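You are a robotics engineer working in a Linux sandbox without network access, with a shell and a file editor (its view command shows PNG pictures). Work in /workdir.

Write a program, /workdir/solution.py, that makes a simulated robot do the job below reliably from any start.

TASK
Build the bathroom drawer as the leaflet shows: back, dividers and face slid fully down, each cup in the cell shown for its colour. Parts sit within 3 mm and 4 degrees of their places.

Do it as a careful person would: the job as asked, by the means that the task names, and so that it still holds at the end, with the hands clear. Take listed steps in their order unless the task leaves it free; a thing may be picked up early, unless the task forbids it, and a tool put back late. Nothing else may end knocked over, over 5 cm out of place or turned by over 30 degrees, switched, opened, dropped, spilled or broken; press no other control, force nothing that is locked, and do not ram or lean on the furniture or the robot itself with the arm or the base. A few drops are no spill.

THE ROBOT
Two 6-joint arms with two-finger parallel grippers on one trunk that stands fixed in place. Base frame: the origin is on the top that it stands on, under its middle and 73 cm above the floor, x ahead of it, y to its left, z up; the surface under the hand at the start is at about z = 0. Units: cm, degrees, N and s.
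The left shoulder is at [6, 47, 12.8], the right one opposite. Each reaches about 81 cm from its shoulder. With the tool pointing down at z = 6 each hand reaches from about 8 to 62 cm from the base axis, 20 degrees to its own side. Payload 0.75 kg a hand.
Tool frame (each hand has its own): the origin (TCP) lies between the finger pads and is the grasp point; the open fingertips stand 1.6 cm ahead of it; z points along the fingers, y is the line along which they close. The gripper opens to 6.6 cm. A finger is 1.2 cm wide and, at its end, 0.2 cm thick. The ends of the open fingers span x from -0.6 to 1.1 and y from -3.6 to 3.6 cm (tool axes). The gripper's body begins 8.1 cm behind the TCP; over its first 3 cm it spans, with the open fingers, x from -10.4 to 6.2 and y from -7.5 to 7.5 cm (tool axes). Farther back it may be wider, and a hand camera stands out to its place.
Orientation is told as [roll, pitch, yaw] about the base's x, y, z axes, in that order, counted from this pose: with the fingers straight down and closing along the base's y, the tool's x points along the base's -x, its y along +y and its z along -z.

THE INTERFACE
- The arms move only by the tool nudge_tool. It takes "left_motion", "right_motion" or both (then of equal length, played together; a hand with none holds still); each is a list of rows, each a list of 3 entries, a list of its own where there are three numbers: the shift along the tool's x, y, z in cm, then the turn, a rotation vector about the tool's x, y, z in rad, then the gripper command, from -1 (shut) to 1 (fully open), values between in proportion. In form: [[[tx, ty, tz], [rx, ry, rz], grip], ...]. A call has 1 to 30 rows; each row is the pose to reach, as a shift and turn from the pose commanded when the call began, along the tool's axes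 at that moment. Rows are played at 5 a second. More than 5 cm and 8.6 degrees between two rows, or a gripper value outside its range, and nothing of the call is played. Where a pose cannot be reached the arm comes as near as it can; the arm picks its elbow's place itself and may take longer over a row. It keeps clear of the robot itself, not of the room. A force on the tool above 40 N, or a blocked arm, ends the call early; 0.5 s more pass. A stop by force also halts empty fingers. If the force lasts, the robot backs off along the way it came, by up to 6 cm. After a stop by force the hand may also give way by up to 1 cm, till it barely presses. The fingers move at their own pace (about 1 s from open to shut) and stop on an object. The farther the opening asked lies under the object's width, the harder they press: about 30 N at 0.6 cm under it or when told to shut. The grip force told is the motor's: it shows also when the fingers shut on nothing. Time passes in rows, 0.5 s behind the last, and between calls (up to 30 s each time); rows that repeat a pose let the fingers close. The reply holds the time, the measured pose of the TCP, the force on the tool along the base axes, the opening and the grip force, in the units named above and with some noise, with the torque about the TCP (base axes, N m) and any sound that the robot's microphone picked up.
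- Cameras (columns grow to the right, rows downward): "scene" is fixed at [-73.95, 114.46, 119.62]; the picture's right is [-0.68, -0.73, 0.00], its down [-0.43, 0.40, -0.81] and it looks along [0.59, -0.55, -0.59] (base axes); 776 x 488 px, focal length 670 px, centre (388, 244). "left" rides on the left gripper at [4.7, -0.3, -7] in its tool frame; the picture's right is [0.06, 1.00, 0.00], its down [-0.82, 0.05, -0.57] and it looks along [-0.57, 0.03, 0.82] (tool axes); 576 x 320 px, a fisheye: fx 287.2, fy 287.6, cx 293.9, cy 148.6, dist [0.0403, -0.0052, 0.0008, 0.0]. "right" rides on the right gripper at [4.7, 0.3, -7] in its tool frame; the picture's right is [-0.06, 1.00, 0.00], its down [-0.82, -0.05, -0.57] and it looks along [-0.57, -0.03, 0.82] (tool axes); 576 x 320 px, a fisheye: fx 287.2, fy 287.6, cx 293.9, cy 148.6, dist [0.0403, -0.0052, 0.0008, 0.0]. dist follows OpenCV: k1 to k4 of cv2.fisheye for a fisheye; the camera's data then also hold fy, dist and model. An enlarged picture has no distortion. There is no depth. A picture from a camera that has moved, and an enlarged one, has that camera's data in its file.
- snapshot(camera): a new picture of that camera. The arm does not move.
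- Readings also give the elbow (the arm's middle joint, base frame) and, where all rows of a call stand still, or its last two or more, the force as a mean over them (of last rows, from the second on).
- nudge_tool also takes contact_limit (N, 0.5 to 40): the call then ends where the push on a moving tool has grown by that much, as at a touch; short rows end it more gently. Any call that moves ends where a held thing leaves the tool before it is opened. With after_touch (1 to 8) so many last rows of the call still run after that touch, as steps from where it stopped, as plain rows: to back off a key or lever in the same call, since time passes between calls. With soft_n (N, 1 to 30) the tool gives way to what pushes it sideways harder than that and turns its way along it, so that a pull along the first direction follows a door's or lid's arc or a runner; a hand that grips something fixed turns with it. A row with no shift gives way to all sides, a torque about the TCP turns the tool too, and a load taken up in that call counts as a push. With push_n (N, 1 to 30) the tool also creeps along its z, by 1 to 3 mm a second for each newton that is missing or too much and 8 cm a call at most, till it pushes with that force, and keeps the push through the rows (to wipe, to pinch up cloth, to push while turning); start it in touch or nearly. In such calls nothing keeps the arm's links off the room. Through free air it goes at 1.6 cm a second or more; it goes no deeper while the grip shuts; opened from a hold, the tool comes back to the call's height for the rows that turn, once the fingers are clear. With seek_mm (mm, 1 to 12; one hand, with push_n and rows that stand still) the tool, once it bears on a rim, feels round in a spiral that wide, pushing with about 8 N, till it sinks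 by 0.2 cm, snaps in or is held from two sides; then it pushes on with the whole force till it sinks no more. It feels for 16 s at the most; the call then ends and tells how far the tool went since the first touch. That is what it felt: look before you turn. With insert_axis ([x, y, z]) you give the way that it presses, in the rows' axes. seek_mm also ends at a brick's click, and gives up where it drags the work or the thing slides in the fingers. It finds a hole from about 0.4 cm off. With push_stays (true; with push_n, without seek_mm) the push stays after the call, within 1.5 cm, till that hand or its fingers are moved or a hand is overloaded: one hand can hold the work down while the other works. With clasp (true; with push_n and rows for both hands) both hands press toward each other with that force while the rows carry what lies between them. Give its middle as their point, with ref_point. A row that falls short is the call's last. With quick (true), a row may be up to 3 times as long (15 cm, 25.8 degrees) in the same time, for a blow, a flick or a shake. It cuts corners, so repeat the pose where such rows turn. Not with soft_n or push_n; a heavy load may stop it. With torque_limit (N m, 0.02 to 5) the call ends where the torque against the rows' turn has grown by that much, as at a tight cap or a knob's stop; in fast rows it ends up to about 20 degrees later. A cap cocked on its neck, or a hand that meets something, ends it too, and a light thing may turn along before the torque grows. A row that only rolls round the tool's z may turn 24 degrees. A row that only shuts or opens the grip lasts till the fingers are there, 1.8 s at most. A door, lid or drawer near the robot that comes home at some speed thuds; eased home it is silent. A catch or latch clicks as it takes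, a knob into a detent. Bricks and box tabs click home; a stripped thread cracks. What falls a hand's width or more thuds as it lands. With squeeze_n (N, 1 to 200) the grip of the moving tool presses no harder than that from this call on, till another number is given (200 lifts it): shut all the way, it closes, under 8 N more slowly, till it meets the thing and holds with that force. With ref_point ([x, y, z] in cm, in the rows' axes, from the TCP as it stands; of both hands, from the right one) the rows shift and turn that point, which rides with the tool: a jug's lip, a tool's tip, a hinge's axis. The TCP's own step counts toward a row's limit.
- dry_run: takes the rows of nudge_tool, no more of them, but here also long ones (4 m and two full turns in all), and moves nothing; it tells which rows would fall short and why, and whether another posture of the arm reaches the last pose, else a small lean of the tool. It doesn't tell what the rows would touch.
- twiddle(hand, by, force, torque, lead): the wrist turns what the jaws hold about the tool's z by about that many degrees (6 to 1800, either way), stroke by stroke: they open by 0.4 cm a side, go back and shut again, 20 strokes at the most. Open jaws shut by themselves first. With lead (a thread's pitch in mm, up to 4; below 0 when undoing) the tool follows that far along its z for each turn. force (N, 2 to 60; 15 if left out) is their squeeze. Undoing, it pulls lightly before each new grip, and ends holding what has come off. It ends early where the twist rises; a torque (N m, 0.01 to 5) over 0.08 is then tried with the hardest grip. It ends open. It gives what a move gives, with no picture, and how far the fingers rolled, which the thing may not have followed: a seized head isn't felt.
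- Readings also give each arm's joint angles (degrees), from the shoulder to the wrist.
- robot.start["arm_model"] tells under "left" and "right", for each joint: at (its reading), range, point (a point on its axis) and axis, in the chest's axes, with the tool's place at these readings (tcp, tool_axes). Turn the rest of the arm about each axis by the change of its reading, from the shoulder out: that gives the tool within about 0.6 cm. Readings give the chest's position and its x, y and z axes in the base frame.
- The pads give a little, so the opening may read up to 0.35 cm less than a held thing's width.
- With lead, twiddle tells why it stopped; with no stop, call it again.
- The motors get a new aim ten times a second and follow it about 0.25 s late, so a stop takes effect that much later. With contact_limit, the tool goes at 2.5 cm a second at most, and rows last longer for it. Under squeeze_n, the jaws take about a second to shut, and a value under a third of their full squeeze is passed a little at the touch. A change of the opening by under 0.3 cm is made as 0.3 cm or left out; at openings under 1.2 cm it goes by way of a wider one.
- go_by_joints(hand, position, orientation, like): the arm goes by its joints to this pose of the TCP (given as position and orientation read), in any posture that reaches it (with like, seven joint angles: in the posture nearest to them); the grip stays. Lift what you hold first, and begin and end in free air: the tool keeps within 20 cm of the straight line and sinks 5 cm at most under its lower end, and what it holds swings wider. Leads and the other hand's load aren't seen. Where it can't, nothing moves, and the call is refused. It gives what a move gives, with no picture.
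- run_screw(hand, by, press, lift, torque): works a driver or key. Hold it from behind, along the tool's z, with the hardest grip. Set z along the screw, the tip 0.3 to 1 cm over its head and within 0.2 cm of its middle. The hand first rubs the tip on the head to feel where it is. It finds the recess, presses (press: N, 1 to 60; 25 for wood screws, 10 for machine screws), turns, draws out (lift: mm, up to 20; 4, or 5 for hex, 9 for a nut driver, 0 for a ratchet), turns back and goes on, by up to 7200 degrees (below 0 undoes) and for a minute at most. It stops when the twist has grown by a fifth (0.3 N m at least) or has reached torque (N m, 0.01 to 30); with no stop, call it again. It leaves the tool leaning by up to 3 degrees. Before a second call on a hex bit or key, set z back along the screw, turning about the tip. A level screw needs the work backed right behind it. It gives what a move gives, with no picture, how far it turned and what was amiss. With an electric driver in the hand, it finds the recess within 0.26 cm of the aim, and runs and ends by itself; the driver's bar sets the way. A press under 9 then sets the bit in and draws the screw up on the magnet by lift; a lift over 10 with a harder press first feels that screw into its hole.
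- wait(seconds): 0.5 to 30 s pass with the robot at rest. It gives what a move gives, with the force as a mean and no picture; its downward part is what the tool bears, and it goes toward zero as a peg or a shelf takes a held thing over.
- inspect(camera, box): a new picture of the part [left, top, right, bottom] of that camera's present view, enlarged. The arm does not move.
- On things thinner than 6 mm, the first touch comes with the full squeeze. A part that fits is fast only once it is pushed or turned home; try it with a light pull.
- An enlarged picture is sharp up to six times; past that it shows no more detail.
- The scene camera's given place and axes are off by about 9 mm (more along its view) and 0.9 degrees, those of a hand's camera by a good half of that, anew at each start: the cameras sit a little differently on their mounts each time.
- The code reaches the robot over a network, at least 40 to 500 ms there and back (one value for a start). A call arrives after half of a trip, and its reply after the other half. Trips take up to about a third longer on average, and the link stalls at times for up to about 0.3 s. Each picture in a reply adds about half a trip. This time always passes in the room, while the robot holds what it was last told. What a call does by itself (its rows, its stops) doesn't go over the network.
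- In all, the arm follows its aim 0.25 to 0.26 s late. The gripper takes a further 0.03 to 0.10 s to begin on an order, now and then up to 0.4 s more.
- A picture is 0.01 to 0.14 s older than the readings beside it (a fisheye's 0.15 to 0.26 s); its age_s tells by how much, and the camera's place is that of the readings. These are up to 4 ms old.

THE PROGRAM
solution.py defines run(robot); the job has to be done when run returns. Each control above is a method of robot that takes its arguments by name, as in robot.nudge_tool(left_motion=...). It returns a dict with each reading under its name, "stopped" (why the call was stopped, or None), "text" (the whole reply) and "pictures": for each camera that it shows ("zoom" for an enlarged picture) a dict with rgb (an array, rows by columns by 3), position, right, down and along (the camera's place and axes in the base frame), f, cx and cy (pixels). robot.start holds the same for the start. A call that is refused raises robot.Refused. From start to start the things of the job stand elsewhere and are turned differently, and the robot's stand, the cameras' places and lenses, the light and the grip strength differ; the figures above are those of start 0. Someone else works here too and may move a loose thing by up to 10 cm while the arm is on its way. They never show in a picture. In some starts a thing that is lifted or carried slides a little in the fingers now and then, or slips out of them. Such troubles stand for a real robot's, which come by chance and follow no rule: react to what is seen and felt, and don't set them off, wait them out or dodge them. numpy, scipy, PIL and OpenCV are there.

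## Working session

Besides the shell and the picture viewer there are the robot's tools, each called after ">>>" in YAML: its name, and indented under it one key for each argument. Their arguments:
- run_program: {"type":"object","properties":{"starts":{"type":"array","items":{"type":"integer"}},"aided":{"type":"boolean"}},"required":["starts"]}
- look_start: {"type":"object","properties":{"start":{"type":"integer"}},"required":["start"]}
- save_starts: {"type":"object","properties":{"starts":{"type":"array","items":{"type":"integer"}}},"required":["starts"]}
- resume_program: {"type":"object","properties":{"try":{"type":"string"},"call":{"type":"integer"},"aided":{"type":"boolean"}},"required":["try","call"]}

Start 0 reads:
clock: 0.0
left_position: [28.53, 20.99, 31.34]
left_orientation: [0.8, 0.7, -0.2]
left_contact_force: [-0.4, -0.6, -0.6]
left_moment: [0.02, 0.01, -0.01]
left_grip_width: 6.6
left_gripper_force: 0.1
left_joint angles: [49.1, 0.1, 0.0, 73.4, 0.1, 107.6, 48.9]
left_elbow: [10.0, 42.4, 42.78]
right_position: [34.92, -4.83, 23.87]
right_orientation: [-1.1, 0.7, 0.5]
right_contact_force: [0.9, 0.9, 0.8]
right_moment: [-0.02, 0.02, -0.01]
right_grip_width: 6.6
right_gripper_force: 0.1
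right_joint angles: [55.6, 41.4, 0.0, 24.1, 0.0, 115.9, 55.1]
right_elbow: [19.71, -26.99, 31.4]
chest position: [-0.01, 0.01, 12.8]
chest axes: [[1.0, -0.0002, 0.0], [0.0002, 1.0, 0.0], [0.0, 0.0, 1.0]]
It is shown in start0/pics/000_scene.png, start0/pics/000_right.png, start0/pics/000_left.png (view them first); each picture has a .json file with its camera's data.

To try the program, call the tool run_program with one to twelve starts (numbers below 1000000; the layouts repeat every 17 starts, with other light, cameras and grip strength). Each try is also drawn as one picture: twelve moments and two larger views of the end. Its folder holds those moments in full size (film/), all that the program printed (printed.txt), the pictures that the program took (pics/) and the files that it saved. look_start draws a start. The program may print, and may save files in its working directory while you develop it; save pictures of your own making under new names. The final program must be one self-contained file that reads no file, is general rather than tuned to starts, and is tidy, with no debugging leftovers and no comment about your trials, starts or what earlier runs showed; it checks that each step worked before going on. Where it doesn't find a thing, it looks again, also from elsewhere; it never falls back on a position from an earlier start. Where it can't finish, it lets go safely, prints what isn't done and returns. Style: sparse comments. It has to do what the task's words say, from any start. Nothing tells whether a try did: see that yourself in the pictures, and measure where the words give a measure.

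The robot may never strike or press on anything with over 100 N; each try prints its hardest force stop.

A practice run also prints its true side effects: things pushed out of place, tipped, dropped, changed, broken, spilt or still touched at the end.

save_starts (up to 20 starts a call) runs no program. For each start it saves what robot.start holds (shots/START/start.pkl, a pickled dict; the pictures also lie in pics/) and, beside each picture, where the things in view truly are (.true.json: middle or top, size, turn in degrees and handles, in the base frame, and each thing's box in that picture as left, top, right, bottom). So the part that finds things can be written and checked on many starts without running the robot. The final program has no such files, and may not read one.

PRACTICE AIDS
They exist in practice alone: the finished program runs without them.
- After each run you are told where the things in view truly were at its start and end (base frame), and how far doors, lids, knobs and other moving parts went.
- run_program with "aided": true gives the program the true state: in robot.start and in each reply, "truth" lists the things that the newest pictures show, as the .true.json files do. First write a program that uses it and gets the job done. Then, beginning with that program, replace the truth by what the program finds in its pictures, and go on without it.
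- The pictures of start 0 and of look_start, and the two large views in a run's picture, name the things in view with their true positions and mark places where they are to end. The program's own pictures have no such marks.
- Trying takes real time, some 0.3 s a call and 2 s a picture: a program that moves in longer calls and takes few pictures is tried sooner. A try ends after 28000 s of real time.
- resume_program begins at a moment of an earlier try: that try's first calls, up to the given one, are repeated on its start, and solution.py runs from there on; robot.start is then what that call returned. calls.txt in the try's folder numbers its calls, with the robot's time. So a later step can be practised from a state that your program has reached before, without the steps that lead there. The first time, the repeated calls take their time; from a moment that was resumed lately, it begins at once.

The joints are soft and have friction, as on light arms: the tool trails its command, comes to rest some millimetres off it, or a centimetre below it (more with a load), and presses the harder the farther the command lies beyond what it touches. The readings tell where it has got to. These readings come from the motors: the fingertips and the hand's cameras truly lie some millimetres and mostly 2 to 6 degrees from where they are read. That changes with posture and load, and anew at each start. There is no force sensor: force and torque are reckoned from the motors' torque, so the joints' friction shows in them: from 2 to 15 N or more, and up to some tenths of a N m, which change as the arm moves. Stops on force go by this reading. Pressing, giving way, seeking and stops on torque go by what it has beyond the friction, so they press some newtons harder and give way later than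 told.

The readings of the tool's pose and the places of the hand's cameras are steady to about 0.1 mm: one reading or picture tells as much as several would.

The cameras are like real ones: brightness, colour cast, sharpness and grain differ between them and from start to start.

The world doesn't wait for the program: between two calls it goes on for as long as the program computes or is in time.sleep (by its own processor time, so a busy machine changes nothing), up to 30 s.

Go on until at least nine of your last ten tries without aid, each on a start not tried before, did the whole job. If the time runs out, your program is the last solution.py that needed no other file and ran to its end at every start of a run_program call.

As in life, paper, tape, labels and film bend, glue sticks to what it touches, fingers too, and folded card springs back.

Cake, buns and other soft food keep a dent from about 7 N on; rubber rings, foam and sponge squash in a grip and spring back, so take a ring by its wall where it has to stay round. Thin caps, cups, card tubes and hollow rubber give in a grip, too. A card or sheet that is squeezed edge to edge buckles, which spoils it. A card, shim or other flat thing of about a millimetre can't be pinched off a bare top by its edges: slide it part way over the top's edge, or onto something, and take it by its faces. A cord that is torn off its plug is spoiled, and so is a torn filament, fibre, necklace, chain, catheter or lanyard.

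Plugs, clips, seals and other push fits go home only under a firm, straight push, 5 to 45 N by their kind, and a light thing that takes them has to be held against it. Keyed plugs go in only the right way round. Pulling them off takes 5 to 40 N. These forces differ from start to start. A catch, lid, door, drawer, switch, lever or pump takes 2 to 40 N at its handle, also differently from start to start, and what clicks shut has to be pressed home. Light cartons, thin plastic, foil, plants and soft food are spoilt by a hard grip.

```bash
cd /workdir && ls -laR . | head -50 && nproc && free -g && python3 -c "import cv2, numpy, scipy; print(cv2.__version__, numpy.__version__, scipy.__version__)"; for f in start0/pics/*.json; do echo $f; cat $f; echo; done
```

```text
.:
total 16
drwxr-xr-x  4 agent agent 4096 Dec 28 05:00 .
drwxr-xr-x 22 root  root  4096 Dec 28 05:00 ..
drwxr-xr-x  2 agent agent 4096 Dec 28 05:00 pics
drwxr-xr-x  3 agent agent 4096 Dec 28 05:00 start0

./pics:
total 8
drwxr-xr-x 2 agent agent 4096 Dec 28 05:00 .
drwxr-xr-x 4 agent agent 4096 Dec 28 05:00 ..

./start0:
total 12
drwxr-xr-x 3 agent agent 4096 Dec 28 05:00 .
drwxr-xr-x 4 agent agent 4096 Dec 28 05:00 ..
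drwxr-xr-x 2 agent agent 4096 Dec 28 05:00 pics

./start0/pics:
total 1160
drwxr-xr-x 2 agent agent   4096 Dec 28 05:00 .
drwxr-xr-x 3 agent agent   4096 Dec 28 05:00 ..
-rw-r--r-- 1 agent agent    268 Jan  1  1970 000_left.json
-rw-r--r-- 1 agent agent 301759 Jan  1  1970 000_left.png
-rw-r--r-- 1 agent agent    269 Jan  1  1970 000_right.json
-rw-r--r-- 1 agent agent 267197 Jan  1  1970 000_right.png
-rw-r--r-- 1 agent agent    197 Jan  1  1970 000_scene.json
-rw-r--r-- 1 agent agent 591903 Jan  1  1970 000_scene.png
2
               total        used        free      shared  buff/cache   available
Mem:               3           0           3           0           0           3
Swap:              0           0           0
4.12.0 2.3.5 1.16.1
start0/pics/000_left.json
{"position": [23.94, 20.51, 38.32], "right": [-0.0547, 0.9984, 0.0156], "down": [0.8244, 0.0364, 0.5649], "along": [0.5634, 0.0437, -0.8251], "f": 287.2, "cx": 293.9, "cy": 148.6, "fy": 287.6, "dist": [0.0403, -0.0052, 0.0008, 0.0], "model": "fisheye", "age_s": 0.212}
start0/pics/000_right.json
{"position": [30.31, -4.55, 30.98], "right": [0.0528, 0.9984, -0.0183], "down": [0.8246, -0.0331, 0.5648], "along": [0.5633, -0.0449, -0.825], "f": 287.2, "cx": 293.9, "cy": 148.6, "fy": 287.6, "dist": [0.0403, -0.0052, 0.0008, 0.0], "model": "fisheye", "age_s": 0.193}
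start0/pics/000_scene.json
{"position": [-73.95, 114.46, 119.62], "right": [-0.681, -0.7323, 0.0], "down": [-0.4305, 0.4003, -0.809], "along": [0.5924, -0.5509, -0.5878], "f": 670.4, "cx": 388.0, "cy": 244.0, "age_s": 0.036}
```

View /workdir/start0/pics/000_scene.png

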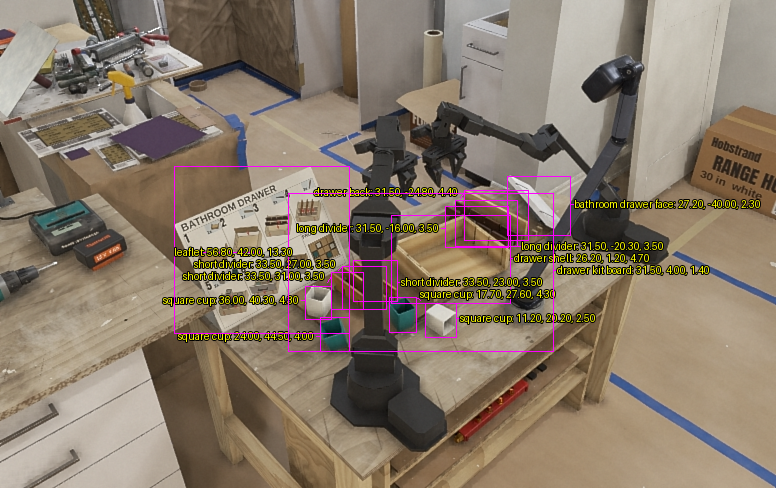

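View /workdir/start0/pics/000_right.png

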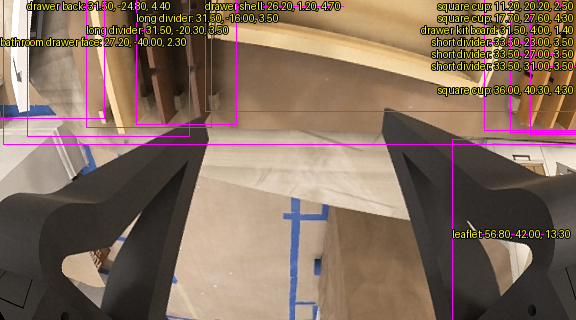

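View /workdir/start0/pics/000_left.png

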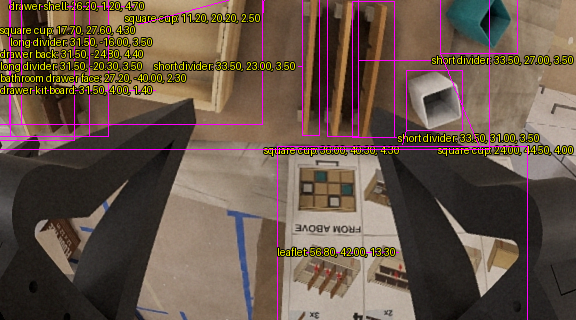

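>>> save_starts:
  starts: [0,1,2,3,4,5,6,7,8,9,10,11,12,13,14,15,16]

```text
shots/0: start.pkl, pics/000_scene.true.json, pics/000_right.true.json, pics/000_left.true.json
shots/1: start.pkl, pics/000_scene.true.json, pics/000_right.true.json, pics/000_left.true.json
shots/2: start.pkl, pics/000_scene.true.json, pics/000_right.true.json, pics/000_left.true.json
shots/3: start.pkl, pics/000_scene.true.json, pics/000_right.true.json, pics/000_left.true.json
shots/4: start.pkl, pics/000_scene.true.json, pics/000_right.true.json, pics/000_left.true.json
shots/5: start.pkl, pics/000_scene.true.json, pics/000_right.true.json, pics/000_left.true.json
shots/6: start.pkl, pics/000_scene.true.json, pics/000_right.true.json, pics/000_left.true.json
shots/7: start.pkl, pics/000_scene.true.json, pics/000_right.true.json, pics/000_left.true.json
shots/8: start.pkl, pics/000_scene.true.json, pics/000_right.true.json, pics/000_left.true.json
shots/9: start.pkl, pics/000_scene.true.json, pics/000_right.true.json, pics/000_left.true.json
shots/10: start.pkl, pics/000_scene.true.json, pics/000_right.true.json, pics/000_left.true.json
shots/11: start.pkl, pics/000_scene.true.json, pics/000_right.true.json, pics/000_left.true.json
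shots/12: start.pkl, pics/000_scene.true.json, pics/000_right.true.json, pics/000_left.true.json
shots/13: start.pkl, pics/000_scene.true.json, pics/000_right.true.json, pics/000_left.true.json
shots/14: start.pkl, pics/000_scene.true.json, pics/000_right.true.json, pics/000_left.true.json
shots/15: start.pkl, pics/000_scene.true.json, pics/000_right.true.json, pics/000_left.true.json
shots/16: start.pkl, pics/000_scene.true.json, pics/000_right.true.json, pics/000_left.true.json
```

```bash
cd /workdir && ls -la shots/0 shots/0/pics && cat shots/0/pics/000_scene.true.json && python3 -c "
import pickle
s=pickle.load(open('shots/0/start.pkl','rb'))
for k,v in s.items():
    if k=='pictures':
        for c,p in v.items():
            print(c,{kk:(vv if kk!='rgb' else vv.shape) for kk,vv in p.items()})
    else: print(k,':',v)
"
```

```text
shots/0:
total 2208
drwxr-xr-x  3 agent agent    4096 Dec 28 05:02 .
drwxr-xr-x 19 agent agent    4096 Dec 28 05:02 ..
drwxr-xr-x  2 agent agent    4096 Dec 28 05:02 pics
-rw-r--r--  1 agent agent 2246836 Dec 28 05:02 start.pkl

shots/0/pics:
total 1156
drwxr-xr-x 2 agent agent   4096 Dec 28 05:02 .
drwxr-xr-x 3 agent agent   4096 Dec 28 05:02 ..
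-rw-r--r-- 1 agent agent    268 Jan  1  1970 000_left.json
-rw-r--r-- 1 agent agent 297426 Jan  1  1970 000_left.png
-rw-r--r-- 1 agent agent   2271 Jan  1  1970 000_left.true.json
-rw-r--r-- 1 agent agent    269 Jan  1  1970 000_right.json
-rw-r--r-- 1 agent agent 262104 Jan  1  1970 000_right.png
-rw-r--r-- 1 agent agent   2255 Jan  1  1970 000_right.true.json
-rw-r--r-- 1 agent agent    197 Jan  1  1970 000_scene.json
-rw-r--r-- 1 agent agent 589058 Jan  1  1970 000_scene.png
-rw-r--r-- 1 agent agent   2282 Jan  1  1970 000_scene.true.json
{"time_s": 0.0, "things": [{"name": "drawer shell", "centre": [26.2, 1.2, 4.7], "size": [26.0, 21.3, 7.0], "yaw": 80.0, "tilt": 0, "foot_top_z": [1.2, 8.2], "box": [391, 215, 510, 303]}, {"name": "drawer back", "centre": [31.5, -24.8, 4.4], "size": [24.5, 0.9, 6.4], "yaw": 0.0, "tilt": 0, "foot_top_z": [1.2, 7.6], "box": [464, 190, 528, 240]}, {"name": "long divider", "centre": [31.5, -16.0, 3.5], "size": [24.5, 0.6, 4.5], "yaw": 0.0, "tilt": 0, "foot_top_z": [1.2, 5.7], "box": [445, 206, 508, 247]}, {"name": "long divider", "centre": [31.5, -20.3, 3.5], "size": [24.5, 0.6, 4.5], "yaw": 0.0, "tilt": 0, "foot_top_z": [1.2, 5.7], "box": [455, 200, 517, 246]}, {"name": "short divider", "centre": [33.5, 23.0, 3.5], "size": [17.4, 0.6, 4.5], "yaw": 0.0, "tilt": 0, "foot_top_z": [1.2, 5.7], "box": [353, 260, 397, 301]}, {"name": "short divider", "centre": [33.5, 27.0, 3.5], "size": [17.4, 0.6, 4.5], "yaw": 0.0, "tilt": 0, "foot_top_z": [1.2, 5.7], "box": [342, 266, 386, 309]}, {"name": "short divider", "centre": [33.5, 31.0, 3.5], "size": [17.4, 0.6, 4.5], "yaw": 0.0, "tilt": 0, "foot_top_z": [1.2, 5.7], "box": [331, 272, 363, 309]}, {"name": "square cup", "centre": [24.0, 44.5, 4.0], "size": [5.2, 5.2, 6.2], "yaw": 149.0, "tilt": 18, "foot_top_z":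 [-0.1, 8.0], "box": [320, 317, 349, 351]}, {"name": "square cup", "centre": [11.2, 20.2, 2.5], "size": [5.2, 5.2, 6.2], "yaw": -177.0, "tilt": 88, "foot_top_z": [-0.2, 5.3], "box": [425, 303, 456, 337]}, {"name": "square cup", "centre": [36.0, 40.3, 4.3], "size": [5.2, 5.2, 6.2], "yaw": -154.0, "tilt": 0, "foot_top_z": [1.2, 7.4], "box": [305, 286, 331, 319]}, {"name": "square cup", "centre": [17.7, 27.6, 4.3], "size": [5.2, 5.2, 6.2], "yaw": -13.0, "tilt": 0, "foot_top_z": [1.2, 7.4], "box": [389, 297, 416, 332]}, {"name": "bathroom drawer face", "centre": [27.2, -40.0, 2.3], "size": [28.0, 4.1, 9.5], "yaw": -26.0, "tilt": 124, "foot_top_z": [-2.1, 6.6], "box": [507, 176, 570, 235]}, {"name": "drawer kit board", "centre": [31.5, 4.0, 1.4], "size": [78.0, 30.0, 2.8], "yaw": -90.0, "tilt": 0, "foot_top_z": [0.0, 2.8], "box": [288, 193, 553, 351]}, {"name": "leaflet", "centre": [56.8, 42.0, 13.3], "size": [42.0, 19.3, 26.5], "yaw": -90.0, "tilt": 0, "foot_top_z": [0.0, 26.5], "box": [174, 166, 349, 333]}]}stopped : None
text : clock: 0.0
left_position: [28.53, 20.99, 31.34]
left_orientation: [0.8, 0.7, -0.2]
left_contact_force: [-0.4, -0.6, -0.6]
left_moment: [0.02, 0.01, -0.01]
left_grip_width: 6.6
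left_gripper_force: 0.1
left_joint angles: [49.1, 0.1, 0.0, 73.4, 0.1, 107.6, 48.9]
left_elbow: [10.0, 42.4, 42.78]
right_position: [34.92, -4.83, 23.87]
right_orientation: [-1.1, 0.7, 0.5]
right_contact_force: [0.9, 0.9, 0.8]
right_moment: [-0.02, 0.02, -0.01]
right_grip_width: 6.6
right_gripper_force: 0.1
right_joint angles: [55.6, 41.4, 0.0, 24.1, 0.0, 115.9, 55.1]
right_elbow: [19.71, -26.99, 31.4]
chest position: [-0.01, 0.01, 12.8]
chest axes: [[1.0, -0.0002, 0.0], [0.0002, 1.0, 0.0], [0.0, 0.0, 1.0]]
clock : 0.0
left_position : [28.53, 20.99, 31.34]
left_orientation : [0.8, 0.7, -0.2]
left_contact_force : [-0.4, -0.6, -0.6]
left_moment : [0.02, 0.01, -0.01]
left_grip_width : 6.6
left_gripper_force : 0.1
left_joint angles : [49.1, 0.1, 0.0, 73.4, 0.1, 107.6, 48.9]
left_elbow : [10.0, 42.4, 42.78]
right_position : [34.92, -4.83, 23.87]
right_orientation : [-1.1, 0.7, 0.5]
right_contact_force : [0.9, 0.9, 0.8]
right_moment : [-0.02, 0.02, -0.01]
right_grip_width : 6.6
right_gripper_force : 0.1
right_joint angles : [55.6, 41.4, 0.0, 24.1, 0.0, 115.9, 55.1]
right_elbow : [19.71, -26.99, 31.4]
chest position : [-0.01, 0.01, 12.8]
chest axes : [[1.0, -0.0002, 0.0], [0.0002, 1.0, 0.0], [0.0, 0.0, 1.0]]
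scene {'position': array([-73.95, 114.46, 119.62]), 'right': array([-0.681 , -0.7323,  0.    ]), 'down': array([-0.4305,  0.4003, -0.809 ]), 'along': array([ 0.5924, -0.5509, -0.5878]), 'f': 670.4, 'cx': 388.0, 'cy': 244.0, 'age_s': 0.036, 'rgb': (488, 776, 3)}
right {'position': array([30.31, -4.55, 30.98]), 'right': array([ 0.0528,  0.9984, -0.0183]), 'down': array([ 0.8246, -0.0331,  0.5648]), 'along': array([ 0.5633, -0.0449, -0.825 ]), 'f': 287.2, 'cx': 293.9, 'cy': 148.6, 'fy': 287.6, 'dist': array([ 0.0403, -0.0052,  0.0008,  0.    ]), 'model': 'fisheye', 'age_s': 0.193, 'rgb': (320, 576, 3)}
left {'position': array([23.94, 20.51, 38.32]), 'right': array([-0.0547,  0.9984,  0.0156]), 'down': array([0.8244, 0.0364, 0.5649]), 'along': array([ 0.5634,  0.0437, -0.8251]), 'f': 287.2, 'cx': 293.9, 'cy': 148.6, 'fy': 287.6, 'dist': array([ 0.0403, -0.0052,  0.0008,  0.    ]), 'model': 'fisheye', 'age_s': 0.212, 'rgb': (320, 576, 3)}
arm_model : {'left': {'at': [49.09, 0.13, 0.0, 73.37, 0.06, 107.6, 48.86], 'range': [[-175.0, 175.0], [-104.0, 70.0], [0.0, 0.0], [2.0, 178.0], [-175.0, 175.0], [-105.0, 126.0], [-175.0, 175.0]], 'point': [[6.0, 47.0, -4.8], [6.0, 47.0, 0.0], [6.0, 47.0, 0.0], [9.94, 42.45, 29.99], [22.5, 27.96, 35.67], [28.78, 20.71, 38.51], [28.64, 20.86, 28.04]], 'axis': [[0.0, 0.0, -1.0], [0.7557, 0.6549, 0.0], [0.0, 0.0, 0.0], [0.7557, 0.6549, 0.0], [-0.6279, 0.7246, -0.284], [0.7559, 0.6547, -0.001], [0.0133, -0.0139, 0.9998]], 'slides': [False, False, False, False, False, False, False], 'tcp': [28.52, 20.99, 18.54], 'tool_axes': [[-0.9999, 0.0034, 0.0126], [0.0036, 0.9999, 0.0139], [-0.0125, 0.0139, -0.9998]]}, 'right': {'at': [55.59, 41.37, 0.0, 24.09, 0.03, 115.87, 55.05], 'range': [[-175.0, 175.0], [-104.0, 70.0], [0.0, 0.0], [2.0, 178.0], [-175.0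, 175.0], [-105.0, 126.0], [-175.0, 175.0]], 'point': [[6.0, -47.0, -4.8], [6.0, -47.0, 0.0], [6.0, -47.0, 0.0], [19.73, -26.95, 18.58], [30.01, -11.94, 26.89], [35.15, -4.44, 31.04], [35.01, -4.63, 20.57]], 'axis': [[0.0, 0.0, 1.0], [-0.825, 0.5651, 0.0], [0.0, 0.0, 0.0], [-0.825, 0.5651, 0.0], [0.514, 0.7506, 0.4152], [-0.8252, 0.5649, 0.0005], [-0.0136, -0.0189, -0.9997]], 'slides': [False, False, False, False, False, False, False], 'tcp': [34.89, -4.81, 11.07], 'tool_axes': [[-0.9999, -0.0088, 0.013], [-0.009, 0.9998, -0.0188], [-0.0128, -0.0189, -0.9997]]}}
```

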